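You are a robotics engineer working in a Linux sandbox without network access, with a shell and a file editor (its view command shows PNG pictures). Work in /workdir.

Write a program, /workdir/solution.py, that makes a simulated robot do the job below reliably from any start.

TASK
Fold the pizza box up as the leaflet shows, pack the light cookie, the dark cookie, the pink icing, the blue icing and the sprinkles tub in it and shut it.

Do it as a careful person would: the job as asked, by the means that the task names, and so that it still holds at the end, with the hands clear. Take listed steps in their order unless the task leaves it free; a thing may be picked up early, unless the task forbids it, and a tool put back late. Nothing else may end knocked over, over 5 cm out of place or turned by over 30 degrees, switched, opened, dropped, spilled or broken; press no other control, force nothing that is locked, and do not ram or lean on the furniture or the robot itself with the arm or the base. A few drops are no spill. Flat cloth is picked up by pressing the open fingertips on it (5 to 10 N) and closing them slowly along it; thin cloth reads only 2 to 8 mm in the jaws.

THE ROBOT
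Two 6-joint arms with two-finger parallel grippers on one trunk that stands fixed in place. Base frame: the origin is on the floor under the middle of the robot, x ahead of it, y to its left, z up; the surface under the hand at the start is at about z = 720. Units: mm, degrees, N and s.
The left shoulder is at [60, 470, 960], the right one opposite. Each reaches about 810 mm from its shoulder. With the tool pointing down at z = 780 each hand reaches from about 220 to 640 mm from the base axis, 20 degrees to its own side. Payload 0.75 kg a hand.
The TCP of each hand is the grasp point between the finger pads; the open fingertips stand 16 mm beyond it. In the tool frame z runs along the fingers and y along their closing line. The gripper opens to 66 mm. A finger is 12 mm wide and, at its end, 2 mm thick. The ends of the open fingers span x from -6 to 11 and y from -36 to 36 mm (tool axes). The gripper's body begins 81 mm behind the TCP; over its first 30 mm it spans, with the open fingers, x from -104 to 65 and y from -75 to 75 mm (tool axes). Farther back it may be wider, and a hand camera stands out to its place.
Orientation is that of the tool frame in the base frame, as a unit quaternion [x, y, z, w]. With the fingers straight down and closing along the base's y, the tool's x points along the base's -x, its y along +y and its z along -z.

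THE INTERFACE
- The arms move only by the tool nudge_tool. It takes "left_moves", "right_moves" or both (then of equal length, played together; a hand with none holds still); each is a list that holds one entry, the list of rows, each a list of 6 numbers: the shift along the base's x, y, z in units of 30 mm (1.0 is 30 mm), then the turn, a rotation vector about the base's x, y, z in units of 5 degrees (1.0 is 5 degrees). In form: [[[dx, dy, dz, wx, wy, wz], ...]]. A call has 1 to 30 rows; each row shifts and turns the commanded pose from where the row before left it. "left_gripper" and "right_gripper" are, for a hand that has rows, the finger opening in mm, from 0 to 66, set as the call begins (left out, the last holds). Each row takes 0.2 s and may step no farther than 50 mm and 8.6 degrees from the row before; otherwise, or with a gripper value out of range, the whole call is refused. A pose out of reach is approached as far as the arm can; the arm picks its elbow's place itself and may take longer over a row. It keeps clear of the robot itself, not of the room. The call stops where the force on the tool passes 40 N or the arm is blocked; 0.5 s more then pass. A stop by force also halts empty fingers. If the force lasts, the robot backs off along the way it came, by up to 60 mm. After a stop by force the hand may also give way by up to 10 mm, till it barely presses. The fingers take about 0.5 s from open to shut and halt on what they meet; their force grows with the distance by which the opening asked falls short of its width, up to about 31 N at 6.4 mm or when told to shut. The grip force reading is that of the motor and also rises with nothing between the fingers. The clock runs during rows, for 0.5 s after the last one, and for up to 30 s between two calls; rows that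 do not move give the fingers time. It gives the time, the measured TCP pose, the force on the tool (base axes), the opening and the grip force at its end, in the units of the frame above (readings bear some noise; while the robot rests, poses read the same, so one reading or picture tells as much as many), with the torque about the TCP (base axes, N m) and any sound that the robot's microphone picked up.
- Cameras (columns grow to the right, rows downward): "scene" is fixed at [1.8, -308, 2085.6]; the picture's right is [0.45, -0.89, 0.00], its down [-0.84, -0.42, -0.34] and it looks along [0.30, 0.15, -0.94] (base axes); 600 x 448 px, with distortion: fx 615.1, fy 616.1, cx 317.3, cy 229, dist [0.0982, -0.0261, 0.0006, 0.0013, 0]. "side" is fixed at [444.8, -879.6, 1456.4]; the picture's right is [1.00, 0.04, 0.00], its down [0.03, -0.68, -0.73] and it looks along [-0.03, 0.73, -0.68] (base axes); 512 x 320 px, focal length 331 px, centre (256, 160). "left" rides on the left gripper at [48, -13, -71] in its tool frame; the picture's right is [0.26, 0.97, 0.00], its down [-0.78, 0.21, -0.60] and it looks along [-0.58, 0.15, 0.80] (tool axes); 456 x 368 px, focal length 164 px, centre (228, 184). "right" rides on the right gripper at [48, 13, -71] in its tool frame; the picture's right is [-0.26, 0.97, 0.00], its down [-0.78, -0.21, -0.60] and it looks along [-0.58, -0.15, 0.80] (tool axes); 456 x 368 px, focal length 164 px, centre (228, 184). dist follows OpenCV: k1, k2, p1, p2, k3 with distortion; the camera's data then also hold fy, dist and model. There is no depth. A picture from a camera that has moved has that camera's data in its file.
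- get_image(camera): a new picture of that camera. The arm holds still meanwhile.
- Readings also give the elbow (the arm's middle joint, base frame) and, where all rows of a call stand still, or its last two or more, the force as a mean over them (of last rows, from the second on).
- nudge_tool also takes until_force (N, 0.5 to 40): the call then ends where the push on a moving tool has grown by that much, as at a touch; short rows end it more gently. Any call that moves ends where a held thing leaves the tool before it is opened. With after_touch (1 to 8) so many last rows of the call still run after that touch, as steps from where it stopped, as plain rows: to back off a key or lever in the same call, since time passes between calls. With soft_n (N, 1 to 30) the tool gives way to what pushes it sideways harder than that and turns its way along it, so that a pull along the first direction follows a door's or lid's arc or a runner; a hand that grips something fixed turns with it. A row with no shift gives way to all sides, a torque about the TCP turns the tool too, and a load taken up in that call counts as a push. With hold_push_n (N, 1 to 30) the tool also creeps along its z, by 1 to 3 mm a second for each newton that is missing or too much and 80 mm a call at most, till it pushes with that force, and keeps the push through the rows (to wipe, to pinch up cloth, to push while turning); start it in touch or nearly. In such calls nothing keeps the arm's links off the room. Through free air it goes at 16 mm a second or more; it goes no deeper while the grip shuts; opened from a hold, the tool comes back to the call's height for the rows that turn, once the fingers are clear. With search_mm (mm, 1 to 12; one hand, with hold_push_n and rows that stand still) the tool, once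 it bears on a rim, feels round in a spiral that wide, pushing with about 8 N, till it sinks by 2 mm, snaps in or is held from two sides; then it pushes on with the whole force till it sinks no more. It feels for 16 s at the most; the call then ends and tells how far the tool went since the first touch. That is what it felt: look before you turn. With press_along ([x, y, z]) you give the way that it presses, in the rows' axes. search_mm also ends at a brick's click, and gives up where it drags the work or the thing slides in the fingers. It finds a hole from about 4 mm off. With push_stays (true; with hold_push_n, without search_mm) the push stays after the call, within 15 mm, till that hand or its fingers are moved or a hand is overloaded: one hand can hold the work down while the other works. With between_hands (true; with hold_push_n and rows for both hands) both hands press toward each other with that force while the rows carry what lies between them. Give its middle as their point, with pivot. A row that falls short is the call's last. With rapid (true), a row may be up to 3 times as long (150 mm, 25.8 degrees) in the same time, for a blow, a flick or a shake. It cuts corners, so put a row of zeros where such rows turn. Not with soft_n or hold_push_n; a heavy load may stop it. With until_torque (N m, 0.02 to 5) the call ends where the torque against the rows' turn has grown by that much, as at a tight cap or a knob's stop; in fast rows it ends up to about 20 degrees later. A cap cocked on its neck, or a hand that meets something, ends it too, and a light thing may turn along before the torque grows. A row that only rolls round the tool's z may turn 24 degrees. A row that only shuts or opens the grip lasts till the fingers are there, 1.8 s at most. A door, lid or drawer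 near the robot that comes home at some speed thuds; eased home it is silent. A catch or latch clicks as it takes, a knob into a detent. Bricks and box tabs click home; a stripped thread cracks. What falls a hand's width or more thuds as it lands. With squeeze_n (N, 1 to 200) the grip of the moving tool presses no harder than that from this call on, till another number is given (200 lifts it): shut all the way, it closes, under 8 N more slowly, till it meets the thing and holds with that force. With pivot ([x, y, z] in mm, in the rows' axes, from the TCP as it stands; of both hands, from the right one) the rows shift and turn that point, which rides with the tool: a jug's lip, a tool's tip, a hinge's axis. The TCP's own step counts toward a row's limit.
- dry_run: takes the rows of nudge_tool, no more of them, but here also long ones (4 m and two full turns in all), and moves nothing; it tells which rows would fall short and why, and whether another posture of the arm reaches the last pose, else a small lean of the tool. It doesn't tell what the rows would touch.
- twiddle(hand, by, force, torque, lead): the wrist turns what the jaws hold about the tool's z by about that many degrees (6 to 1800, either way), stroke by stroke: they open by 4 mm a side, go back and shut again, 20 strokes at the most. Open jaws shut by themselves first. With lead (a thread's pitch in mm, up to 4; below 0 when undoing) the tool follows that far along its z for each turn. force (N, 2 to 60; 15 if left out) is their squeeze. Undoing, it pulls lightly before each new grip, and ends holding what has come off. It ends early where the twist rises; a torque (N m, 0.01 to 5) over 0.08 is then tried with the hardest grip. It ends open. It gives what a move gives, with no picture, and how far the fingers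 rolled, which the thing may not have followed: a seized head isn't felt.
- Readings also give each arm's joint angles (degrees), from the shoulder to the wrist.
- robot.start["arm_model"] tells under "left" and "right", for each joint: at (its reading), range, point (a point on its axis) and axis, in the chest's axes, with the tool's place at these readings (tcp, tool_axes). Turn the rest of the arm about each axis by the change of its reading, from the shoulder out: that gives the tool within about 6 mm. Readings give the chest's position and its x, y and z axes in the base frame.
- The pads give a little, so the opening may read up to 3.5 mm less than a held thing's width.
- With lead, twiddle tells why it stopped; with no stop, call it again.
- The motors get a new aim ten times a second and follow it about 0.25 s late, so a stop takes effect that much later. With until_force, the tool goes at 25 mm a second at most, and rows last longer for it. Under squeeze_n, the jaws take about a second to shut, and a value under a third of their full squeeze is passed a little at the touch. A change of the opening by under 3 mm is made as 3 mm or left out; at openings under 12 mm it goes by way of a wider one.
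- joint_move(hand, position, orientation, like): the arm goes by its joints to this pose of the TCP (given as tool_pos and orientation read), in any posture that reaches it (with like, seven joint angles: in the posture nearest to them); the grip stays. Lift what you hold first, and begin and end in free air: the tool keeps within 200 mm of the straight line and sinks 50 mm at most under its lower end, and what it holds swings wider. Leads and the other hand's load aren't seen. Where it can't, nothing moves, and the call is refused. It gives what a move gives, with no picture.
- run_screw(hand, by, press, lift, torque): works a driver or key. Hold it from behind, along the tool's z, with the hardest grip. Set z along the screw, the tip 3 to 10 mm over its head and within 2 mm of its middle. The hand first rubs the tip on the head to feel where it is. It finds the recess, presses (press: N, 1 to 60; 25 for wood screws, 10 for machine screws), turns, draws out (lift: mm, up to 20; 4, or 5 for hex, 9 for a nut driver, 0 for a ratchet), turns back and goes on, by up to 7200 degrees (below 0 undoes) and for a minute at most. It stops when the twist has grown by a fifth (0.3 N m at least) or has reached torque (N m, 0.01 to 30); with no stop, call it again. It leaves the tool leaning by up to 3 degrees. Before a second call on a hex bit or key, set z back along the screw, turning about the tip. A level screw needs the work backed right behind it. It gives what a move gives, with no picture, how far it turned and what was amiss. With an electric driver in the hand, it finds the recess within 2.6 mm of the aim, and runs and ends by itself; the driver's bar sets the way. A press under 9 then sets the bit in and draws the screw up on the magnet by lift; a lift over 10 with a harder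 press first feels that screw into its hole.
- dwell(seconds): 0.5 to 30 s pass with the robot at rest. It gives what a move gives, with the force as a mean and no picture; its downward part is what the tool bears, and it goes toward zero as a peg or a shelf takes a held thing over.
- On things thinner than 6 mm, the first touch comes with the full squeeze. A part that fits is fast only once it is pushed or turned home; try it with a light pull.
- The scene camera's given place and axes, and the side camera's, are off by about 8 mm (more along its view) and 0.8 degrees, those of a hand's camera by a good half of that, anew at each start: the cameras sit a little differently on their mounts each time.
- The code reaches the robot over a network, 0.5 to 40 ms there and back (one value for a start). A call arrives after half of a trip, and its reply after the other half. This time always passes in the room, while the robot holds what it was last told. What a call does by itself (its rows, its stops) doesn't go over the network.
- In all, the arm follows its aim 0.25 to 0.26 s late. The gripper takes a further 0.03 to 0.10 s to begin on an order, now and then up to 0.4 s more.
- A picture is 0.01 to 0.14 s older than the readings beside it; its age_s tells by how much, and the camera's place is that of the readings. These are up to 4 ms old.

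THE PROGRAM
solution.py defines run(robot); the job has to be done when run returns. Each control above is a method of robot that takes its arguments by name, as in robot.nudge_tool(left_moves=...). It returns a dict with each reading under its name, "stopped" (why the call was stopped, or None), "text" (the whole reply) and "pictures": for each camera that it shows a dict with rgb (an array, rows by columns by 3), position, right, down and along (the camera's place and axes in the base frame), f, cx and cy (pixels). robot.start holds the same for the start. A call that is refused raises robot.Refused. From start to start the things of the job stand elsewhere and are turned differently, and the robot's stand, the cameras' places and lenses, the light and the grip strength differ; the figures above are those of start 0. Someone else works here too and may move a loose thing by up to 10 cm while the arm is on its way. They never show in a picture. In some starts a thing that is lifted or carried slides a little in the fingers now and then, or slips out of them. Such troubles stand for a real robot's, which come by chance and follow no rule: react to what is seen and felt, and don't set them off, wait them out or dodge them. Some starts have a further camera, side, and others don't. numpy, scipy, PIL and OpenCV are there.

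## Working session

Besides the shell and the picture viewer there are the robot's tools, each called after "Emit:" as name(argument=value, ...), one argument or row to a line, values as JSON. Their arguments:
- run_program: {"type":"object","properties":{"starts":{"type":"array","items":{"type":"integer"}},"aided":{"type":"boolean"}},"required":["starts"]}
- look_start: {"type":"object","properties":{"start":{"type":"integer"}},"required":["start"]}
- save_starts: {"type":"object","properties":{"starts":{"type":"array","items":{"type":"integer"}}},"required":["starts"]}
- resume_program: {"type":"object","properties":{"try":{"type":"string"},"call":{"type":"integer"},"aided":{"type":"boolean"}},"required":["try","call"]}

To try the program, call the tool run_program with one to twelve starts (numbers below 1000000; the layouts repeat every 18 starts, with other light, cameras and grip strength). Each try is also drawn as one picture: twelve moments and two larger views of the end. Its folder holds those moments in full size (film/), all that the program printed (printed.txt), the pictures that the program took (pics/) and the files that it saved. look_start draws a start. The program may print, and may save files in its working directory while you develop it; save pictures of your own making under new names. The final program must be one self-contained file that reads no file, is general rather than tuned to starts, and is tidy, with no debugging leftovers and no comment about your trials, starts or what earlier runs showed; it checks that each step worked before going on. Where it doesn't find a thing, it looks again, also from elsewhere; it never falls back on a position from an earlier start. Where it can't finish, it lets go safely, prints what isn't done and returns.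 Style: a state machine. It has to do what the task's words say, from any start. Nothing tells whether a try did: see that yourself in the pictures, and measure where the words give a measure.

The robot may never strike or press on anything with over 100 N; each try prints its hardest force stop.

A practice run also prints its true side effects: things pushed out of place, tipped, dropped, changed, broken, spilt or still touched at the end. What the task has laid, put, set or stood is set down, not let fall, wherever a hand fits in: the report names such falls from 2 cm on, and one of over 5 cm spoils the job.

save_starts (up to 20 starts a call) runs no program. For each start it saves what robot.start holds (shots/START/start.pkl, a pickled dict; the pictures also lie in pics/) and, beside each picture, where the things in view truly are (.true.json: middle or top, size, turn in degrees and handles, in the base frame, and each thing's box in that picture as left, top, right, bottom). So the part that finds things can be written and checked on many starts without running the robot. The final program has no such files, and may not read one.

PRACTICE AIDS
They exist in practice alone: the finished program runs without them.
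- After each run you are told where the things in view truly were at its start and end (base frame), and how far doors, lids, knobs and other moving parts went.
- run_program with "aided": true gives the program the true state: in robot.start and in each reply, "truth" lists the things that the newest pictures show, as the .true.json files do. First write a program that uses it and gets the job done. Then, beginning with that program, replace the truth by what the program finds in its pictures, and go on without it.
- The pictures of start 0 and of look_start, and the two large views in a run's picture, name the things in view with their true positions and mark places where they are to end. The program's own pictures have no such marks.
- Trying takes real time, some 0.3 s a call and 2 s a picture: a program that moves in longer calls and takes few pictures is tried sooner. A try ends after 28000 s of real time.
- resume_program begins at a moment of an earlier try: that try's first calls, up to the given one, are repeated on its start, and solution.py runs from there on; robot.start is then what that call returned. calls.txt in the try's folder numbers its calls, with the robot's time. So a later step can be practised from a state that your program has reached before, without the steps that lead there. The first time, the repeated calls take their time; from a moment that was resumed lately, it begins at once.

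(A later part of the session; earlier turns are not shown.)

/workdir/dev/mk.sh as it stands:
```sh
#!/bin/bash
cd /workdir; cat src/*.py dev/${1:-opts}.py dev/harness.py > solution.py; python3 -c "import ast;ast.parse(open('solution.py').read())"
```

```bash
cd /workdir; cat dev/harness.py; cat dev/l.sh; cat tmp/dry.py; cat tmp/lib2.py; cat tmp/ed.py
```

```text
# ======================================================================== DEV HARNESS
import pickle, glob, time, os, sys
np.set_printoptions(suppress=True, precision=1, linewidth=220)
TNAME = {'front': 'front wall', 'ridge': 'wall top', 'inner': 'inner wall', 'back': 'back wall', 'lid': 'lid', 'flap': 'lid flap'}
for _s, _w in ((NEAR, 'right'), (FAR, 'left')):
    TNAME['side', _s] = _w + ' side'; TNAME['wing', _s] = _w + ' lid wing'
    TNAME['ear', _s, FRONT] = _w + ' front ear'; TNAME['ear', _s, BACK] = _w + ' back ear'
def short(n): return n[:2] if isinstance(n, str) else n[0][0] + 'NF'[n[1] < 0] + ('' if len(n) < 3 else 'bf'[n[2] < 0])
import builtins
def print(*a, file=None, **k):
    if file is not None: return builtins.print(*a, file=file, **k)
    with open('log.txt', 'a') as fh: builtins.print(*a, file=fh, **k)
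class Dev:
    truth, fresh, views, gauge, clock, calls, items = {}, {}, [], None, 0., 0, {}
def true_values():
    T = Dev.fresh
    if 'pizza box' not in T: return None
    m = {'right side': (91.5, 0), 'left side': (-91.5, 0), 'front wall': (0, -96.5), 'back wall': (0, 96.5)}
    pa = [(0, 0)] + [v for k, v in m.items() if 'pizza box ' + k in T]
    pb = [T['pizza box']['centre'][:2]] + [T['pizza box ' + k]['pivot'][:2] for k in m if 'pizza box ' + k in T]
    pa, pb = np.array(pa, float), np.array(pb); H = (pa - pa.mean(0)).T @ (pb - pb.mean(0))
    yaw = np.degrees(np.arctan2(H[0, 1] - H[1, 0], H[0, 0] + H[1, 1])) % 360 if len(pa) > 2 else T['pizza box']['yaw'] % 360
    c = pb.mean(0) - turn(yaw * Z)[:2, :2] @ pa.mean(0)
    return np.r_[c, yaw, [Dev.truth.get('pizza box ' + TNAME[n], {}).get('now', 0.) for n in BLANK.names[1:]]]
def gauged(v):
    if Dev.gauge is None or v is None: return v
    mine, true = Dev.gauge; v = v.copy(); d = mine[2] - true[2]
    v[:2] = mine[:2] + turn(d * Z)[:2, :2] @ (v[:2] - true[:2]); v[2] += d
    return v
def pack_pic(p): return {**p, 'rgb': cv2.imencode('.png', np.ascontiguousarray(p['rgb']))[1]}
def record(job, kind, expected, names, views):
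    t = gauged(true_values())
    with open('looks.pkl', 'ab') as f:
        pickle.dump(dict(kind=kind, state=job.state, clock=Dev.clock, calls=Dev.calls, expected=expected, names=names, truth=t, raw=true_values(),
                         seen=list(Dev.fresh), things=dict(Dev.fresh), got=job.box.values.copy(), rig=job.rig.values.copy(), nominal=job.rig.nominal, views=views), f)
    return t
Dev.verbose = None
def peek(what, hand):
    if what is True: return ''
    cam, *names = what; Dev.fresh = {}; Dev.job.robot.get_image(camera=cam or hand); t = gauged(true_values())
    return ' '.join(f'{short(n)}={Dev.truth["pizza box " + TNAME[n]]["now"]:.0f}' + '?' * ('pizza box ' + TNAME[n] not in Dev.fresh) for n in names) + ('' if t is None else f' d{(t[:3] - Dev.job.box.values[:3]).round().astype(int)} t{Dev.fresh["pizza box"].get("tilt")}')
def say(*a): print(f'{Dev.clock:.0f}s#{Dev.calls}', *a)
def patch(cls, name):
    def deco(g):
        f = getattr(cls, name); setattr(cls, name, lambda s, *a, **k: g(f, s, *a, **k))
    return deco
@patch(Bench, 'view')
def _(f, s, camera):
    v = f(s, camera); Dev.views.append((camera, pack_pic(Dev.picture), v.joints)); return v
@patch(Bench, 'look')
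def _(f, s, *a, **k):
    expected, names, Dev.views, Dev.fresh = s.box.values.copy(), list(s.unsure), [], {}
    out = f(s, *a, **k); t = record(s, 'look', expected, names, Dev.views)
    if t is None:
        print('   saw', (s.box.values[:3] - expected[:3]), *[f'{short(n)}={s.box[n]:.0f}' for n in names]); return out
    e = s.box.values - t
    bad = [n for n in BLANK.names[1:] if n in names or abs(e[Box.index(n)]) > 4]
    print('   moved', (t[:3] - expected[:3]).round().astype(int), 'err', e[:3], *[f'{short(n)}={t[Box.index(n)]:.0f}({e[Box.index(n)]:+.0f})' for n in bad])
    if USE_TRUTH:
        v = s.box.values.copy(); v[3:] = t[3:]
        if abs(e[:2]).max() > 6 or abs(e[2]) > 2: v[:3] = t[:3]
        s.box = Box(v)
    return out
@patch(Bench, 'approach')
def _(f, s, arm, pose, gap):
    expected, Dev.views, Dev.fresh = s.box.values.copy(), [], {}
    try: return f(s, arm, pose, gap)
    finally:
        if EXTRA and not Dev.views: s.view(arm.hand); s.view('scene')
        if Dev.views: record(s, 'approach', expected, [], Dev.views)
@patch(Job, 'survey')
def _(f, s):
    Dev.views, Dev.fresh = [], {}; out = f(s); t = true_values()
    record(s, 'survey', s.box.values.copy(), [], Dev.views)
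    if t is not None: Dev.gauge = s.box.values[:3].copy(), t[:3]
    say('survey', s.box.values[:3], None if t is None else s.box.values[:3] - t[:3], 'longer', round(s.right.longer, 1)); return out
for _n in LOUD:
    @patch(Job, _n)
    def _(f, s, *a, _n=_n, **k):
        say(_n, *[x for x in a if np.size(x) < 4]); return f(s, *a, **k)
def snapshot(job):
    d = {k: v for k, v in job.__dict__.items() if k not in ('robot', 'left', 'right', 'rig', 'box')}
    arms = {a.hand: {k: v for k, v in a.__dict__.items() if k not in ('robot', 'fault', 'reading')} for a in (job.left, job.right)}
    return dict(job=d, arms=arms, rig=(job.rig.values, job.rig.nominal), box=job.box.values, dev=(Dev.truth, Dev.gauge, Dev.calls),
                key=(Dev.clock, Dev.last['left_tool_pos'], Dev.last['right_tool_pos']))
def restore(job, r):
    for fn in sorted(glob.glob('/workdir/runs/*/state.pkl'))[::-1]:
        with open(fn, 'rb') as f:
            while True:
                try: S = pickle.load(f)
                except Exception: break
                c, l, rr = S['key']
                if abs(c - r['clock']) < .25 and np.allclose(l, r['left_tool_pos'], atol=1) and np.allclose(rr, r['right_tool_pos'], atol=1):
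                    job.__dict__.update(S['job']); job.rig.values[:], job.rig.nominal = S['rig']; job.box = Box(S['box'])
                    job.visits = dict.fromkeys(job.TRIES, 0)
                    for a in (job.left, job.right): a.__dict__.update(S['arms'][a.hand])
                    Dev.truth, Dev.gauge, Dev.calls = S['dev']; print('restored', fn.split('/')[-2], c, job.state); return
    print('NOT restored'); raise SystemExit
@patch(Job, 'step')
def _(f, s):
    with open('state.pkl', 'ab') as fh: pickle.dump(snapshot(s), fh)
    with open('steps.txt', 'a') as fh: print(Dev.calls, Dev.clock, s.state, file=fh)
    if s.state == STOP_AT:
        if s.stale: s.look()
        s.state = 'done'; return
    f(s)
def run(robot):
    Dev.last, Dev.clock = robot.start, robot.start['clock']
    for n in ('nudge_tool', 'joint_move', 'dwell', 'get_image'):
        def g(_f=getattr(robot, n), _n=n, **k):
            r = _f(**k); Dev.calls += 1; Dev.clock = r.get('clock', Dev.clock)
            if 'left_tool_pos' in r: Dev.last = r
            if _n == 'get_image':
                Dev.picture = r['pictures'][k['camera']]; T = {t['name']: t for t in r.get('truth') or []}; Dev.fresh.update(T); Dev.truth.update(T)
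            if Dev.verbose and _n == 'nudge_tool':
                for a in (Dev.job.left, Dev.job.right):
                    if a.hand + '_moves' in k:
                        p = a.pose_at(np.delete(r[a.hand + '_joint angles'], 2) * JOINT_SIGN[a.hand])[0]; B = Dev.job.box
                        say(a.hand[0], ((p - B.middle) @ B.axes).round().astype(int), 'e', ((p - a.aim[0]) @ B.axes).round().astype(int), 'F', (r[a.hand + '_ft_force'] @ B.axes).round().astype(int),
                            'g', k.get(a.hand + '_gripper', ''), r[a.hand + '_finger_gap'], r[a.hand + '_finger_force'], peek(Dev.verbose, a.hand))
            if r.get('stopped'): say('STOP', str(r['stopped'])[15:90]); print(Dev.calls, r['text'], file=open('stops.txt', 'a'))
            for l in r['text'].split('\n'):
                if l.startswith('heard'): say(l[:70])
            return r
        setattr(robot, n, g)
    job = Dev.job = Job(robot)
    if robot.start['clock'] > .5: restore(job, robot.start)
    t0 = time.process_time()
    try: MAIN(job)
    finally: say('end', job.state, 'cpu', round(time.process_time() - t0))
#!/bin/bash
# usage: l.sh run [tail]
cd /workdir; for D in runs/$1*; do echo "== $D"; awk '{ if ($0 ~ /^   /) printf "%s", substr($0,3); else printf "\n%s", $0 } END {print ""}' $D/log.txt | sed -E 's/ +/ /g; s/\[ /[/g; s/ \]/]/g; s/moved /m/g; s/ err \[[^]]*\]//g; s/^[0-9]+s//' | cut -c1-170 | tail -n ${2:-100}; done
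"""Kinematic dry run: no physics, the card does what is expected."""
from lib2 import *
exec(''.join(open(f).read() for f in sorted(glob.glob('/workdir/src/*.py'))))
np.set_printoptions(suppress=True,precision=0,linewidth=200)
start=pickle.load(open('/workdir/shots/13/start.pkl','rb'))
class R0: start=start; Refused=KeyError
ST=dict(m=99,low=99,calls=0,x=0)
def track_(s):
    ST['m']=min(ST['m'],s.margin(s.aim)); ST['low']=min(ST['low'],(hull(s.aim)[2:,2]-HULL[2:,3]).min()-TABLE); ST['x']=max(ST['x'],(hull(s.aim)[:,0]+HULL[:,3]).max())
Arm.joints=property(lambda s:s.__dict__.get('q',np.delete(start[s.hand+'_joint angles'],2)*JOINT_SIGN[s.hand]))
Arm.gap=property(lambda s:s.__dict__.get('g',66))
def send(s,rows,gap=None,squeeze=200):
    ST['calls']+=1; s.clicks+=1
    if gap is not None: s.g={0:2.,34:42.}.get(gap,gap)
def jump(s,pose): s.q=s.solve(pose); s.command=links(s.hand,s.feed())[0]; ST['calls']+=1; track_(s)
_rows=Arm.rows
def rows(s): track_(s); return _rows(s)
Arm.send=send; Arm.jump=jump; Arm.hold=lambda s,t:None; Arm.rows=rows
Bench.view=lambda s,c:None; agreement=lambda *a:1.
def track(b,*a):
    return b.with_angles({'back':17}) if b['back']==20 else b
def dry(place,state='sides',angles={},loud=True,prep=None):
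    J=Job(R0); J.box=Box.flat(*place).with_angles(angles); J.state=state
    for a in (J.left,J.right): a.jump(PARKED[a.hand])
    if prep: prep(J)
    for n in 'move_blank move_box lift_side stand_side fold_ear tip_over raise_front roll_front lock_front level_ridge fold_wing fold_flap'.split()+EXTRA:
        def g(*a,_f=getattr(J,n),_n=n):
            ST.update(m=99,low=99,x=0); out=_f(*a)
            if loud: print(f"{_n[:9]}{[int(x) for x in a if np.size(x)==1 and not isinstance(x,(str,Arm))]} m{ST['m']:.0f} z{ST['low']:.0f} x{ST['x']:.0f}",end='; ')
            return out
        setattr(J,n,g)
    ST['calls']=0; J.run(); print('->',J.state,ST['calls'])
EXTRA=[]
if __name__=='__main__':
    dry((375,-152,146))
    L=pickle.load(open('/workdir/tmp/layouts.pkl','rb'))
    if len(sys.argv)>1:
        for st,T in L.items(): b=T['pizza box']; print(st,end=' '); dry((*b['centre'][:2],b['yaw']%360),loud=False)
import sys, json, glob, pickle, time
def srcs(*names): return ''.join(open(sorted(glob.glob(f'/workdir/src/{n}_*.py'))[0]).read() for n in names)
def loadpic(f):
    import cv2
    d=json.load(open(f.replace('.png','.json'))); d['rgb']=cv2.imread(f)[:,:,::-1].copy(); return d
def records(run):
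    out=[]
    with open(glob.glob(f'/workdir/runs/{run}*/looks.pkl')[0],'rb') as f:
        while True:
            try: out.append(pickle.load(f))
            except EOFError: return out
def mkviews(r, G):
    import cv2, numpy as np
    rig=G['Rig'].__new__(G['Rig']); rig.values=r['rig'].copy(); rig.nominal=r['nominal']
    return [G['View'](rig,c,{**p,'rgb':cv2.imdecode(p['rgb'],1)},j) for c,p,j in r['views']]
def short(n): return n[:2] if isinstance(n, str) else n[0][0] + 'NF'[n[1] < 0] + ('' if len(n) < 3 else 'bf'[n[2] < 0])
def sub(p,a,b,n=1):
    p='/workdir/'+p; s=open(p).read(); assert a in s,(p,a); open(p,'w').write(s.replace(a,b) if n==0 else s.replace(a,b,n))
def between(p,a,b,new):
    p='/workdir/'+p; s=open(p).read(); i=s.index(a); j=s.index(b,i) if b else len(s); open(p,'w').write(s[:i]+new+s[j:])
```

```bash
cd /workdir; cat src/d_vision.py
```

```text
# ---------------------------------------------------------------------------------------- seeing the card

STEADY = vec(.5, .5, .5, .12, .12, .12)     # how far a hand camera strays from its calibration


class Rig:
    """The arms' faults and the errors of the cameras' mounts (a shift and a turn each), as one vector."""
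    FAULT = {'left': slice(0, 12), 'right': slice(12, 24)}
    MOUNT = {'left': slice(24, 30), 'right': slice(30, 36), 'scene': slice(36, 42), 'side': slice(42, 48)}
    DOUBT = vec(*(2, 2, 2, 4, 2.5, 3.5, 5, 5, 3, .4, .4, 0) * 2, *(6, 6, 8, .5, .5, .5) * 2, *(8, 8, 15, .8, .8, .8) * 2)

    def __init__(self, start):
        self.values, self.nominal = np.zeros(len(self.DOUBT)), {}
        for camera, picture in start['pictures'].items():
            eye = vec(*picture['position'])
            R = Rotation.from_matrix(np.c_[picture['right'], picture['down'], picture['along']]).as_matrix()
            if camera in SHOULDER:
                tool = Rotation.from_quat(start[camera + '_orientation']).as_matrix()
                eye, R = (eye - start[camera + '_tool_pos']) @ tool - TIP, tool.T @ R
            self.nominal[camera] = eye, R

    def camera_pose(self, camera, joints):
        """The camera's place and axes, and how it moves with each of the values."""
        eye, R = self.nominal[camera]
        twists = np.zeros((len(self.values), 6))
        if camera in SHOULDER:
            (tip, tool), points, axes = links(camera, joints, self.values[self.FAULT[camera]])
            eye, R = tip + tool @ eye, tool @ R
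            twists[self.FAULT[camera]] = [*map(spin, axes, points), *freedoms(np.eye(3), points[0])]
        error = self.values[self.MOUNT[camera]]
        eye, R = eye + R @ error[:3], R @ turn(error[3:])
        twists[self.MOUNT[camera]] = freedoms(R, eye)
        return eye, R, twists


class View:
    """A picture, prepared for finding edges, and the pose of the camera that took it."""

    def __init__(self, rig, camera, picture, joints=None):
        self.rig, self.camera, self.joints, self.slack = rig, camera, joints, np.zeros(6)
        self.rgb = np.ascontiguousarray(picture['rgb'])
        self.focal = vec(picture['f'], picture.get('fy', picture['f']))
        self.centre = vec(picture['cx'], picture['cy']) - .5
        self.distortion = vec(*picture.get('dist', (0,) * 5))
        brightest = self.rgb.max(2)
        dark = (brightest < .36 * np.percentile(brightest, 92)).astype(np.uint8)
        robot = cv2.dilate(cv2.erode(dark, np.ones((7, 7))), np.ones((15, 15)))
        self.clear = (1 - robot).astype(np.float32)
        self.clear[:3] = self.clear[-3:] = self.clear[:, :3] = self.clear[:, -3:] = 0
        self.level = np.log(cv2.GaussianBlur(self.rgb[..., 1:].mean(2, dtype=np.float32), (0, 0), .7) + 20)
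        self.faint = .025 + 2.5 * np.median(abs(self.level[2:] - self.level[:-2])[robot[1:-1] == 0])
        self.place()

    def place(self):
        """Sets the camera's pose from the rig and this view's own slack."""
        eye, R, self.twists = self.rig.camera_pose(self.camera, self.joints)
        self.eye, self.R = eye + R @ self.slack[:3], R @ turn(self.slack[3:])

    def project(self, points):
        local = (points - self.eye) @ self.R
        x, y = np.moveaxis(np.clip(local[..., :2] / np.maximum(local[..., 2:], 1), -1.6, 1.6), -1, 0)
        k1, k2, p1, p2, k3 = self.distortion
        r2 = x * x + y * y
        gain = 1 + r2 * (k1 + r2 * (k2 + r2 * k3))
        bent = (x * gain + 2 * p1 * x * y + p2 * (r2 + 2 * x * x), y * gain + p1 * (r2 + 2 * y * y) + 2 * p2 * x * y)
        return np.stack(bent, -1) * self.focal + self.centre

    @staticmethod
    def read(image, pixels):
        """The image's values at rows of pixels."""
        if not pixels.size:
            return np.zeros(pixels.shape[:2])
        return cv2.remap(image, pixels.astype(np.float32), None, cv2.INTER_LINEAR, borderMode=cv2.BORDER_CONSTANT)

    def strength(self, response):
        """From 0 for no edge to 1 for a plain one."""
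        response = np.maximum(response, 0) ** 2
        return response / (response + self.faint ** 2)

    def edge_maps(self, spread):
        """For each of eight directions, where an edge across it is within so many pixels."""
        down, right = np.gradient(2 * self.level)
        disc = cv2.getStructuringElement(cv2.MORPH_ELLIPSE, (2 * spread + 1,) * 2)
        maps = []
        for c, s in zip(*cos_sin(np.arange(8) * 22.5)):
            across = abs(c * right + s * down) - abs(c * down - s * right)
            near = cv2.dilate((self.strength(across) * self.clear).astype(np.float32), disc)
            maps.append((cv2.GaussianBlur(near, (0, 0), spread / 2) - cv2.GaussianBlur(near, (0, 0), 4 * spread)) * self.clear)
        return np.array(maps)


class Edges:
    """The card's edges that a view would show: cut edges, as steps or dark strips, and outer folds."""

    def __init__(self, box, view, chosen=slice(None), masked=True):
        part, fold = BLANK.part[chosen], BLANK.fold[chosen]
        R = box.R[part]
        point = box.points()[chosen]
        along, face = np.einsum('nij,nj->ni', R, BLANK.along[chosen]), R[:, :, 2]
        other = box.R[np.take(BLANK.parent, part), :, 2]
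        sight = unit(view.eye - point)
        out = np.cross(along, face)
        facing = (sight * face).sum(1)
        strip = ~fold & ((sight * out).sum(1) > 0)
        convex = (np.minimum(facing, (sight * other).sum(1)) < -.05) & (box.values[part + 2] > 40)
        seen_face = face * np.sign(facing)[:, None]
        point += HALF_THICKNESS * np.where(fold[:, None], -unit(face + other + 1e-6), seen_face * ~strip[:, None])
        pixel, *nudged = view.project(point + np.r_[[0 * along], [along, out, seen_face]])
        tangent, outward, upward = nudged - pixel
        normal = unit(tangent[:, ::-1] * (1, -1) + 1e-9)
        normal *= np.where((normal * outward).sum(1) < 0, -1, 1)[:, None]
        width = 2 * HALF_THICKNESS * abs((normal * upward).sum(1)) * strip
        weight = np.minimum(np.linalg.norm(tangent, axis=1) / .4, 1) * np.where(fold, .5 * convex, 1)
        keep = (weight > 0) & ((point - view.eye) @ view.R[:, 2] > 30) & ~box.hides(point, view.eye)
        if masked:
            keep &= view.read(view.clear, pixel[:, None])[:, 0] > .99
        self.view, self.part, self.point, self.weight = view, part[keep], point[keep], weight[keep]
        self.pixel, self.normal, self.width = pixel[keep], normal[keep], width[keep]
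        self.bright = (~fold & (strip | (seen_face[:, 2] > .8)))[keep]

    def response(self, offsets):
        """How plainly each edge shows at these distances across it."""
        half = self.width[:, None] / 2

        def level(shift):
            return self.view.read(self.view.level, self.pixel[:, None] + self.normal[:, None] * (offsets + shift)[..., None])

        inside, outside = level(-half - 1), level(half + 1)
        step = inside - level(-half + 1)
        step = np.where(self.bright[:, None], step, abs(step))
        line = np.minimum(inside, outside) - level(0 * half)
        return np.where(half > .25, np.maximum(.6 * step, 1.5 * line), step)

    def support(self):
        """How much the picture speaks for these edges, less what chance would give."""
        return self.weight @ (self.view.strength(self.response(vec(-.6, 0, .6)).max(1)) - .4)

    def match(self, reach):
        """For each edge: its miss in pixels, a weight, and how its pixel moves with a twist of the card."""
        offsets = np.arange(-reach - .5, reach + .6, .5)
        response = self.response(offsets)
        liking = np.sqrt(np.maximum(response, 0)) * self.view.strength(response) * np.exp(-.5 * (offsets / reach) ** 2)
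        liking[:, 1:-1] *= (response[:, 1:-1] >= response[:, :-2]) & (response[:, 1:-1] >= response[:, 2:])
        best = liking[:, 1:-1].argmax(1) + 1
        before, peak, after = (response[np.arange(len(best)), best + k] for k in (-1, 0, 1))
        miss = offsets[best] + .25 * np.clip((after - before) / np.maximum(2 * peak - before - after, 1e-6), -1, 1)
        weight = self.weight * self.view.strength(peak) * (liking[np.arange(len(best)), best] > 0)
        pull = np.einsum('kni,ni->nk', self.view.project(self.point + np.eye(3)[:, None]) - self.pixel, self.normal)
        return miss, weight, np.c_[pull, np.cross(self.point, pull)]

    def search(self, maps, pixels):
        """The coarse support for each of many placings, given as the pixels where the edges would be."""
        direction = np.round(np.degrees(np.arctan2(self.normal[:, 1], self.normal[:, 0])) / 22.5).astype(int) % 8
        cell = np.clip(np.round(pixels), 0, vec(*maps.shape[:0:-1]) - 1).astype(int)
        return maps[direction, cell[..., 1], cell[..., 0]] @ self.weight


def grid(*axes):
    return np.stack(np.meshgrid(*axes), -1).reshape(-1, len(axes))


def locate(box, view, reach, swing):
    """The card as it is folded, at the place within reach (mm) and swing (degrees) where the view shows it."""
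    for spread, step in ((3, 9), (1, 3)):
        maps = view.edge_maps(spread)
        shifts = grid(*[np.arange(-reach, reach + 1, step)] * 2, [0])
        found = []
        for yaw in box.yaw + np.arange(-swing, swing + .1, step / 4):
            edges = Edges(box.placed(*box.values[:2], yaw), view, slice(0, None, 3), masked=False)
            score = edges.search(maps, view.project(edges.point + shifts[:, None]))
            found.append((score.max(), *(box.middle + shifts[score.argmax()])[:2], yaw))
        box, reach, swing = box.placed(*max(found)[1:]), 15, 4.5
    return box


def fit(box, views, reaches, doubt=0., rig_doubt=0., slack_doubt=None, guess=None):
    """Fits the card's values, the rig and each view's slack to the edges, each as far as its doubt allows."""
    rig, size = views[0].rig, len(box.values)
    guess = box.values if guess is None else guess
    slack = [STEADY * (view.camera in SHOULDER) if slack_doubt is None else slack_doubt for view in views]
    scale = np.r_[doubt + np.zeros(size), rig_doubt + np.zeros(len(rig.values)), np.ravel(slack)]
    first = size + len(rig.values)
    for reach in reaches:
        rows, misses, weights = [], [], []
        for k, view in enumerate(views):
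            edges = Edges(box, view)
            miss, weight, pull = edges.match(reach)
            row = np.zeros((len(miss), len(scale)))
            row[:, :size] = pull @ box.twists().T * BLANK.carries[np.r_[0, 0, :size - 2]].T[edges.part]
            row[:, size:first] = -pull @ view.twists.T
            row[:, first + 6 * k:first + 6 * k + 6] = -pull @ np.transpose(freedoms(view.R, view.eye))
            rows.append(row * scale), misses.append(miss), weights.append(weight)
        J, miss, weight = map(np.concatenate, (rows, misses, weights))
        state = np.r_[box.values - guess, rig.values, np.ravel([view.slack for view in views])]
        state = state / np.where(scale > 0, scale, np.inf)
        step, stiffness = np.zeros(len(scale)), np.ones(len(scale))
        for spread in np.geomspace(reach / 2, max(reach / 6, .5), 5):
            trust = weight / (1 + ((miss - J @ step) / spread) ** 2) / (2 * spread) ** 2
            step = np.linalg.solve(J.T @ (J * trust[:, None]) + np.diag(stiffness), J.T @ (trust * miss) - stiffness * state)
            strain = ((state + step)[first:].reshape(-1, 6) ** 2).mean(1)
            stiffness[first:] = np.repeat(1 / (1 + strain / 4), 6)
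        step *= scale
        box = Box(box.values + step[:size])
        rig.values += step[size:first]
        for view, change in zip(views, step[first:].reshape(-1, 6)):
            view.slack += change
            view.place()
    return box


def agreement(box, views):
    """The share of the card's visible edges that the views bear out."""
    edges = [Edges(box, view) for view in views]
    return .4 + sum(e.support() for e in edges) / max(sum(e.weight.sum() for e in edges), 20)


def find_blank(view):
    """The flat blank in a view of the scene."""
    box = locate(Box.flat(400, -250, 180), view, 200, 60)
    box = fit(box, [view], (3, 2), np.r_[9, 9, 3, np.zeros(len(box.values) - 3)])
    if agreement(box, [view]) < .5:
        raise Trouble('the blank is not to be seen')
    return box


def register(box, view):
    """Gives a hand camera's view the slack that brings the card's edges onto those in its picture."""
    edges, maps = Edges(box, view, slice(0, None, 2), masked=False), view.edge_maps(3)
    swings = grid(np.arange(-13, 13.1, 1.3), np.arange(-13, 13.1, 1.3), np.arange(-8, 8.1, 2))
    turned = view.R @ Rotation.from_rotvec(np.radians(-swings)).as_matrix() @ view.R.T
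    found = []
    for closer in np.arange(-30, 31, 10):
        shift = closer * unit(edges.point.mean(0) - view.eye)
        score = edges.search(maps, view.project(view.eye + (edges.point - view.eye - shift) @ turned.transpose(0, 2, 1)))
        found.append((score.max(), *(shift @ view.R), *swings[score.argmax()]))
    view.slack += max(found)[1:]
    view.place()
    fit(box, [view], (8, 6, 4, 3, 2, 2), slack_doubt=vec(30, 30, 30, 6, 6, 6))


def calibrate(box, views):
    """Fits the rig to many views of the flat blank; gives the blank and the views that agree."""
    for view in views:
        if view.camera in SHOULDER:
            register(box, view)
    sure = [view for view in views if agreement(box, [view]) > .6]
    doubt = np.r_[50, 50, 5, np.zeros(len(box.values) - 3)]
    box = fit(box, sure or views, (3, 3, 3, 2), doubt, Rig.DOUBT)
    for view in views:
        view.slack[:] = 0
        view.place()
    box = fit(box, views, (5, 3, 2, 1.5), doubt, Rig.DOUBT)
    return box, [view for view in views if agreement(box, [view]) > .6]


def support(box, views, chosen=slice(None)):
    return sum(Edges(box, view, chosen).support() for view in views)


def scan(box, views, name, expected):
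    """The card with this crease at the angle that the views show; it takes evidence to leave the expected one."""
    chosen = BLANK.carries[BLANK.names.index(name)][BLANK.part] | (BLANK.part == 0)
    angles = np.r_[box[name], np.arange(-6, 125, 3.)]
    scores = [support(box.with_angles({name: angle}), views, chosen) - min(abs(angle - expected) / 4, 6) for angle in angles]
    return box.with_angles({name: angles[np.argmax(scores)]})


def track(expected, views, names=()):
    """The card as the views show it, of which the first is the scene's. The named creases may be anywhere."""
    doubt = np.r_[30, 30, 10, np.full(len(BLANK.names) - 1, 2. * bool(names))]
    doubt[[Box.index(name) for name in names]] = 8
    for reach, swing in ((126, 36), (216, 90)):
        boxes = [fit(box, views, (5, 3, 2), doubt * (doubt > 8)) for box in (expected, locate(expected, views[0], reach, swing))]
        box = max(boxes, key=lambda box: support(box, views))
        for _ in range(2):
            for name in names:
                box = scan(box, views, name, expected[name])
            box = fit(box, views, (3, 2, 1.5), doubt)
        if agreement(box, views) > .6:
            break
    return box
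```

```bash
cd /workdir; dev/mk.sh; cd tmp; python3 dry.py
```

```text
move_blan[] m13 z71 x493; lift_side[1] m11 z18 x514; stand_sid[1, 145] m9 z-11 x559; lift_side[-1] m7 z18 x636; stand_sid[-1, 145] m16 z-11 x619; move_box[] m29 z90 x596; fold_ear[1, -1] m17 z95 x483; fold_ear[-1, -1] m25 z95 x578; fold_ear[1, 1] m16 z95 x506; fold_ear[-1, 1] m29 z95 x611; tip_over[-1] m19 z9 x469; raise_fro[] m13 z1 x504; roll_fron[] m23 z28 x547; lock_fron[] m23 z81 x531; level_rid[] m31 z99 x529; tip_over[1] m21 z7 x523; move_box[] m29 z90 x596; fold_wing[-1] m9 z17 x553; move_box[] m19 z90 x588; fold_wing[1] m14 z42 x534; fold_flap[] m14 z53 x614; -> done 317
```

Emit:
run_program(
  starts=[1,6,11,13],
  aided=true,
)

```text
start 1: the program ran to its end; ended at 937 s after 613 calls; force stops 4, the hardest at 54 N; side effects: none; picture: runs/059_start1/film.png
truly, at the start (base frame, mm): pizza box middle [375.0, -152.0, 721.0], turned 146.0 degrees; light cookie middle [334.0, 212.0, 732.0], turned -92.0 degrees; pizza box inside top [374.0, -153.0, 723.0], turned 146.0 degrees; dark cookie middle [344.0, 136.0, 732.0], turned -72.0 degrees; pink icing middle [421.0, 209.0, 735.0], turned -92.0 degrees; blue icing middle [429.0, 133.0, 735.0], turned -92.0 degrees; sprinkles tub middle [503.0, 168.0, 735.0], turned -92.0 degrees; teal party tray middle [415.0, 171.0, 725.0], turned -92.0 degrees; pizza box right side middle [280.0, -86.0, 721.0], turned to 0.0 degrees (shut 90.0, open 0.0); pizza box right front ear middle [349.0, 15.0, 721.0], turned to 0.0 degrees (shut 90.0, open 0.0); pizza box right back ear middle [212.0, -186.0, 721.0], turned to 0.0 degrees (shut 90.0, open 0.0); pizza box front wall middle [444.0, -52.0, 721.0], turned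 to -0.0 degrees (shut 90.0, open 0.0); pizza box wall top middle [459.0, -29.0, 721.0], turned to -0.0 degrees (shut 90.0, open 0.0); pizza box back wall middle [307.0, -251.0, 721.0], turned to -0.0 degrees (shut 90.0, open 0.0); pizza box inner wall middle [474.0, -7.0, 721.0], turned to -0.0 degrees (shut 90.0, open 0.0); pizza box left side middle [471.0, -217.0, 721.0], turned to -0.0 degrees (shut 90.0, open 0.0)
truly, at the end (base frame, mm): pizza box middle [431.0, -394.0, 722.0], turned -176.0 degrees; light cookie middle [334.0, 212.0, 732.0], turned -92.0 degrees; pizza box inside top [431.0, -396.0, 723.0], turned -176.0 degrees; dark cookie middle [344.0, 136.0, 732.0], turned -72.0 degrees; pink icing middle [421.0, 209.0, 735.0], turned -92.0 degrees; blue icing middle [429.0, 133.0, 735.0], turned -92.0 degrees; sprinkles tub middle [503.0, 168.0, 735.0], turned -92.0 degrees; pizza box lid middle [447.0, -630.0, 721.0], turned to 0.0 degrees (shut 90.0, open 0.0); pizza box lid flap middle [455.0, -740.0, 722.0], turned to 0.7 degrees (shut 90.0, open 0.0); pizza box right lid wing middle [342.0, -640.0, 722.0], turned to 0.3 degrees (shut 90.0, open 0.0); pizza box left lid wing middle [553.0, -626.0, 722.0], turned to 0.3 degrees (shut 90.0, open 0.0); pizza box right back ear middle [372.0, -491.0, 747.0], turned to 90.1 degrees (shut 90.0, open 0.0); pizza box back wall middle [439.0, -514.0, 721.0], turned to -0.0 degrees (shut 90.0, open 0.0); pizza box left back ear middle [505.0, -483.0, 749.0], turned to 87.9 degrees (shut 90.0, open 0.0); teal party tray middle [415.0, 171.0, 725.0], turned -92.0 degrees; pizza box right side middle [339.0, -400.0, 746.0], turned to 87.2 degrees (shut 90.0, open 0.0)
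truly, parts that move: pizza box right side turns from 90 (shut) to 0 (open) degrees: 0 at the start, 0 to 146.3 on the way, 87.2 at the end; pizza box right front ear turns from 90 (shut) to 0 (open) degrees: 0 at the start, -23.6 to 152.6 on the way, 90.5 at the end; pizza box right back ear turns from 90 (shut) to 0 (open) degrees: 0 at the start, -24 to 152.8 on the way, 90.1 at the end; pizza box front wall turns from 90 (shut) to 0 (open) degrees: -0 at the start, -2.1 to 90.7 on the way, 52.2 at the end; pizza box wall top turns from 90 (shut) to 0 (open) degrees: -0 at the start, -0 to 97.9 on the way, 27.9 at the end; pizza box back wall turns from 90 (shut) to 0 (open) degrees: -0 at the start, -3.7 to 1.8 on the way, -0 at the end; pizza box inner wall turns from 90 (shut) to 0 (open) degrees: -0 at the start, -0 to 140.6 on the way, 84.4 at the end; pizza box left side turns from 90 (shut) to 0 (open) degrees: -0 at the start, -0 to 139 on the way, 83.1 at the end

start 6: the program ran to its end; ended at 833 s after 527 calls; force stops 5, the hardest at 60 N; side effects: none; picture: runs/059_start6/film.png
truly, at the start (base frame, mm): pizza box middle [516.0, -304.0, 721.0], turned -171.0 degrees; light cookie middle [567.0, 25.0, 732.0], turned 100.0 degrees; pizza box inside top [516.0, -305.0, 723.0], turned -171.0 degrees; dark cookie middle [543.0, 98.0, 732.0], turned 120.0 degrees; pink icing middle [481.0, 11.0, 735.0], turned 100.0 degrees; blue icing middle [459.0, 84.0, 735.0], turned 100.0 degrees; sprinkles tub middle [393.0, 35.0, 735.0], turned 100.0 degrees; pizza box right front ear middle [382.0, -202.0, 721.0], turned to -0.0 degrees (shut 90.0, open 0.0); pizza box right side middle [402.0, -323.0, 721.0], turned to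 0.0 degrees (shut 90.0, open 0.0); pizza box front wall middle [496.0, -184.0, 721.0], turned to -0.0 degrees (shut 90.0, open 0.0); pizza box wall top middle [491.0, -157.0, 721.0], turned to -0.0 degrees (shut 90.0, open 0.0); pizza box inner wall middle [487.0, -131.0, 721.0], turned to 0.0 degrees (shut 90.0, open 0.0); pizza box right back ear middle [422.0, -441.0, 721.0], turned to 0.0 degrees (shut 90.0, open 0.0); lighting board middle [585.0, 565.0, 767.0], turned -180.0 degrees; pizza box left front ear middle [610.0, -164.0, 721.0], turned to -0.0 degrees (shut 90.0, open 0.0); pizza box back wall middle [536.0, -423.0, 721.0], turned to -0.0 degrees (shut 90.0, open 0.0)
truly, at the end (base frame, mm): pizza box middle [427.0, -407.0, 722.0], turned -176.0 degrees; light cookie middle [567.0, 25.0, 732.0], turned 100.0 degrees; pizza box inside top [427.0, -409.0, 723.0], turned -176.0 degrees; dark cookie middle [543.0, 98.0, 732.0], turned 120.0 degrees; pink icing middle [481.0, 11.0, 735.0], turned 100.0 degrees; blue icing middle [459.0, 84.0, 735.0], turned 100.0 degrees; sprinkles tub middle [393.0, 35.0, 735.0], turned 100.0 degrees; pizza box lid middle [443.0, -643.0, 721.0], turned to 0.0 degrees (shut 90.0, open 0.0); pizza box right lid wing middle [337.0, -653.0, 722.0], turned to 0.3 degrees (shut 90.0, open 0.0); pizza box lid flap middle [450.0, -753.0, 722.0], turned to 0.1 degrees (shut 90.0, open 0.0); pizza box right back ear middle [366.0, -505.0, 748.0], turned to 89.4 degrees (shut 90.0, open 0.0); pizza box left lid wing middle [548.0, -639.0, 722.0], turned to 0.3 degrees (shut 90.0, open 0.0); pizza box back wall middle [435.0, -527.0, 722.0], turned to -0.0 degrees (shut 90.0, open 0.0); pizza box left back ear middle [500.0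, -496.0, 749.0], turned to 89.4 degrees (shut 90.0, open 0.0); pizza box right side middle [333.0, -413.0, 746.0], turned to 83.9 degrees (shut 90.0, open 0.0); pizza box left side middle [521.0, -401.0, 745.0], turned to 82.8 degrees (shut 90.0, open 0.0)
truly, parts that move: pizza box right front ear turns from 90 (shut) to 0 (open) degrees: -0 at the start, -12.5 to 149.4 on the way, 88.5 at the end; pizza box right side turns from 90 (shut) to 0 (open) degrees: 0 at the start, 0 to 140.5 on the way, 83.9 at the end; pizza box front wall turns from 90 (shut) to 0 (open) degrees: -0 at the start, -1.7 to 91.2 on the way, 52.3 at the end; pizza box wall top turns from 90 (shut) to 0 (open) degrees: -0 at the start, -0 to 98.4 on the way, 54.3 at the end; pizza box inner wall turns from 90 (shut) to 0 (open) degrees: 0 at the start, 0 to 103.5 on the way, 52.7 at the end; pizza box right back ear turns from 90 (shut) to 0 (open) degrees: 0 at the start, -12.5 to 152.2 on the way, 89.4 at the end; pizza box left front ear turns from 90 (shut) to 0 (open) degrees: -0 at the start, -9.1 to 150.6 on the way, 89.5 at the end; pizza box back wall turns from 90 (shut) to 0 (open) degrees: -0 at the start, -2.4 to 3.6 on the way, -0 at the end

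start 11: the program ran to its end; ended at 1045 s after 669 calls; force stops 0; side effects: none; picture: runs/059_start11/film.png
truly, at the start (base frame, mm): pizza box middle [306.0, -295.0, 721.0], turned 175.0 degrees; light cookie middle [283.0, 93.0, 732.0], turned -90.0 degrees; pizza box inside top [306.0, -297.0, 723.0], turned 175.0 degrees; dark cookie middle [295.0, 17.0, 732.0], turned -70.0 degrees; pink icing middle [370.0, 93.0, 735.0], turned -90.0 degrees; blue icing middle [380.0, 17.0, 735.0], turned -90.0 degrees; sprinkles tub middle [453.0, 55.0, 735.0], turned -90.0 degrees; teal party tray middle [365.0, 55.0, 725.0], turned -90.0 degrees; pizza box left side middle [422.0, -306.0, 721.0], turned to 0.0 degrees (shut 90.0, open 0.0); pizza box left back ear middle [411.0, -425.0, 721.0], turned to 0.0 degrees (shut 90.0, open 0.0); pizza box back wall middle [296.0, -416.0, 721.0], turned to -0.0 degrees (shut 90.0, open 0.0); pizza box left front ear middle [432.0, -184.0, 721.0], turned to -0.0 degrees (shut 90.0, open 0.0); pizza box inner wall middle [322.0, -121.0, 721.0], turned to 0.0 degrees (shut 90.0, open 0.0); pizza box front wall middle [317.0, -175.0, 721.0], turned to -0.0 degrees (shut 90.0, open 0.0); pizza box wall top middle [320.0, -148.0, 721.0], turned to -0.0 degrees (shut 90.0, open 0.0); pizza box right side middle [191.0, -285.0, 721.0], turned to 0.0 degrees (shut 90.0, open 0.0)
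truly, at the end (base frame, mm): pizza box middle [416.0, -195.0, 721.0], turned -174.0 degrees; light cookie middle [283.0, 93.0, 732.0], turned -90.0 degrees; pizza box inside top [416.0, -196.0, 723.0], turned -174.0 degrees; dark cookie middle [295.0, 17.0, 732.0], turned -70.0 degrees; pink icing middle [370.0, 93.0, 735.0], turned -90.0 degrees; blue icing middle [380.0, 17.0, 735.0], turned -90.0 degrees; sprinkles tub middle [453.0, 55.0, 735.0], turned -90.0 degrees; pizza box lid flap middle [451.0, -513.0, 806.0], turned to 69.4 degrees (shut 90.0, open 0.0); pizza box right lid wing middle [355.0, -431.0, 780.0], turned to 90.0 degrees (shut 90.0, open 0.0); pizza box lid middle [442.0, -424.0, 761.0], turned to -2.0 degrees (shut 90.0, open 0.0); pizza box left lid wing middle [528.0, -412.0, 780.0], turned to 90.8 degrees (shut 90.0, open 0.0); lighting board middle [535.0, 565.0, 767.0], turned -180.0 degrees; teal party tray middle [365.0, 55.0, 725.0], turned -90.0 degrees; pizza box back wall middle [429.0, -314.0, 729.0], turned to 18.0 degrees (shut 90.0, open 0.0); pizza box right back ear middle [362.0, -295.0, 746.0], turned to 89.9 degrees (shut 90.0, open 0.0)
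truly, parts that move: pizza box left side turns from 90 (shut) to 0 (open) degrees: 0 at the start, 0 to 138.7 on the way, 89 at the end; pizza box left back ear turns from 90 (shut) to 0 (open) degrees: 0 at the start, -8.6 to 149.9 on the way, 87.4 at the end; pizza box back wall turns from 90 (shut) to 0 (open) degrees: -0 at the start, -2.4 to 49.3 on the way, 18 at the end; pizza box left front ear turns from 90 (shut) to 0 (open) degrees: -0 at the start, -8.6 to 151.5 on the way, 89.6 at the end; pizza box inner wall turns from 90 (shut) to 0 (open) degrees: 0 at the start, -0.1 to 108.2 on the way, 96.8 at the end; pizza box front wall turns from 90 (shut) to 0 (open) degrees: -0 at the start, -2.1 to 91.8 on the way, 89.4 at the end; pizza box wall top turns from 90 (shut) to 0 (open) degrees: -0 at the start, -0 to 98.7 on the way, 82.3 at the end; pizza box right side turns from 90 (shut) to 0 (open) degrees: 0 at the start, -0.1 to 139.3 on the way, 89.8 at the end

start 13: the program ran to its end; ended at 1068 s after 668 calls; force stops 0; side effects: none; picture: runs/059_start13/film.png
truly, at the start (base frame, mm): pizza box middle [358.0, -161.0, 721.0], turned -180.0 degrees; light cookie middle [331.0, 256.0, 732.0], turned -92.0 degrees; pizza box inside top [358.0, -163.0, 723.0], turned -180.0 degrees; dark cookie middle [341.0, 179.0, 732.0], turned -72.0 degrees; pink icing middle [418.0, 253.0, 735.0], turned -92.0 degrees; blue icing middle [426.0, 176.0, 735.0], turned -92.0 degrees; sprinkles tub middle [500.0, 212.0, 735.0], turned -92.0 degrees; pizza box right front ear middle [242.0, -39.0, 721.0], turned to -0.0 degrees (shut 90.0, open 0.0); pizza box front wall middle [358.0, -40.0, 721.0], turned to -0.0 degrees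 (shut 90.0, open 0.0); pizza box wall top middle [358.0, -13.0, 721.0], turned to -0.0 degrees (shut 90.0, open 0.0); pizza box inner wall middle [358.0, 14.0, 721.0], turned to 0.0 degrees (shut 90.0, open 0.0); pizza box right side middle [243.0, -162.0, 721.0], turned to 0.0 degrees (shut 90.0, open 0.0); teal party tray middle [412.0, 215.0, 725.0], turned -92.0 degrees; pizza box left front ear middle [473.0, -38.0, 721.0], turned to -0.0 degrees (shut 90.0, open 0.0); pizza box left side middle [474.0, -161.0, 721.0], turned to 0.0 degrees (shut 90.0, open 0.0); pizza box right back ear middle [243.0, -282.0, 721.0], turned to 0.0 degrees (shut 90.0, open 0.0)
truly, at the end (base frame, mm): pizza box middle [407.0, -207.0, 721.0], turned -170.0 degrees; light cookie middle [331.0, 256.0, 732.0], turned -92.0 degrees; pizza box inside top [408.0, -209.0, 723.0], turned -170.0 degrees; dark cookie middle [341.0, 179.0, 732.0], turned -72.0 degrees; pink icing middle [418.0, 253.0, 735.0], turned -92.0 degrees; blue icing middle [426.0, 176.0, 735.0], turned -92.0 degrees; sprinkles tub middle [500.0, 212.0, 735.0], turned -92.0 degrees; pizza box lid flap middle [460.0, -520.0, 812.0], turned to 68.7 degrees (shut 90.0, open 0.0); pizza box right lid wing middle [359.0, -445.0, 784.0], turned to 90.1 degrees (shut 90.0, open 0.0); teal party tray middle [412.0, 215.0, 725.0], turned -92.0 degrees; pizza box lid middle [445.0, -433.0, 765.0], turned to -1.8 degrees (shut 90.0, open 0.0); pizza box left lid wing middle [530.0, -416.0, 784.0], turned to 91.1 degrees (shut 90.0, open 0.0); pizza box back wall middle [427.0, -325.0, 729.0], turned to 19.2 degrees (shut 90.0, open 0.0); pizza box right back ear middle [359.0, -310.0, 745.0], turned to 89.6 degrees (shut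 90.0, open 0.0)
truly, parts that move: pizza box right front ear turns from 90 (shut) to 0 (open) degrees: -0 at the start, -10.3 to 152.4 on the way, 89.6 at the end; pizza box front wall turns from 90 (shut) to 0 (open) degrees: -0 at the start, -1.7 to 91.3 on the way, 89.4 at the end; pizza box wall top turns from 90 (shut) to 0 (open) degrees: -0 at the start, -0 to 97.6 on the way, 82.5 at the end; pizza box inner wall turns from 90 (shut) to 0 (open) degrees: 0 at the start, -0.1 to 108.4 on the way, 96.5 at the end; pizza box right side turns from 90 (shut) to 0 (open) degrees: 0 at the start, 0 to 139.5 on the way, 90.1 at the end; pizza box left front ear turns from 90 (shut) to 0 (open) degrees: -0 at the start, -9.7 to 150.2 on the way, 89.6 at the end; pizza box left side turns from 90 (shut) to 0 (open) degrees: 0 at the start, 0 to 139.2 on the way, 89.6 at the end; pizza box right back ear turns from 90 (shut) to 0 (open) degrees: 0 at the start, -10.3 to 150.9 on the way, 89.6 at the end
```

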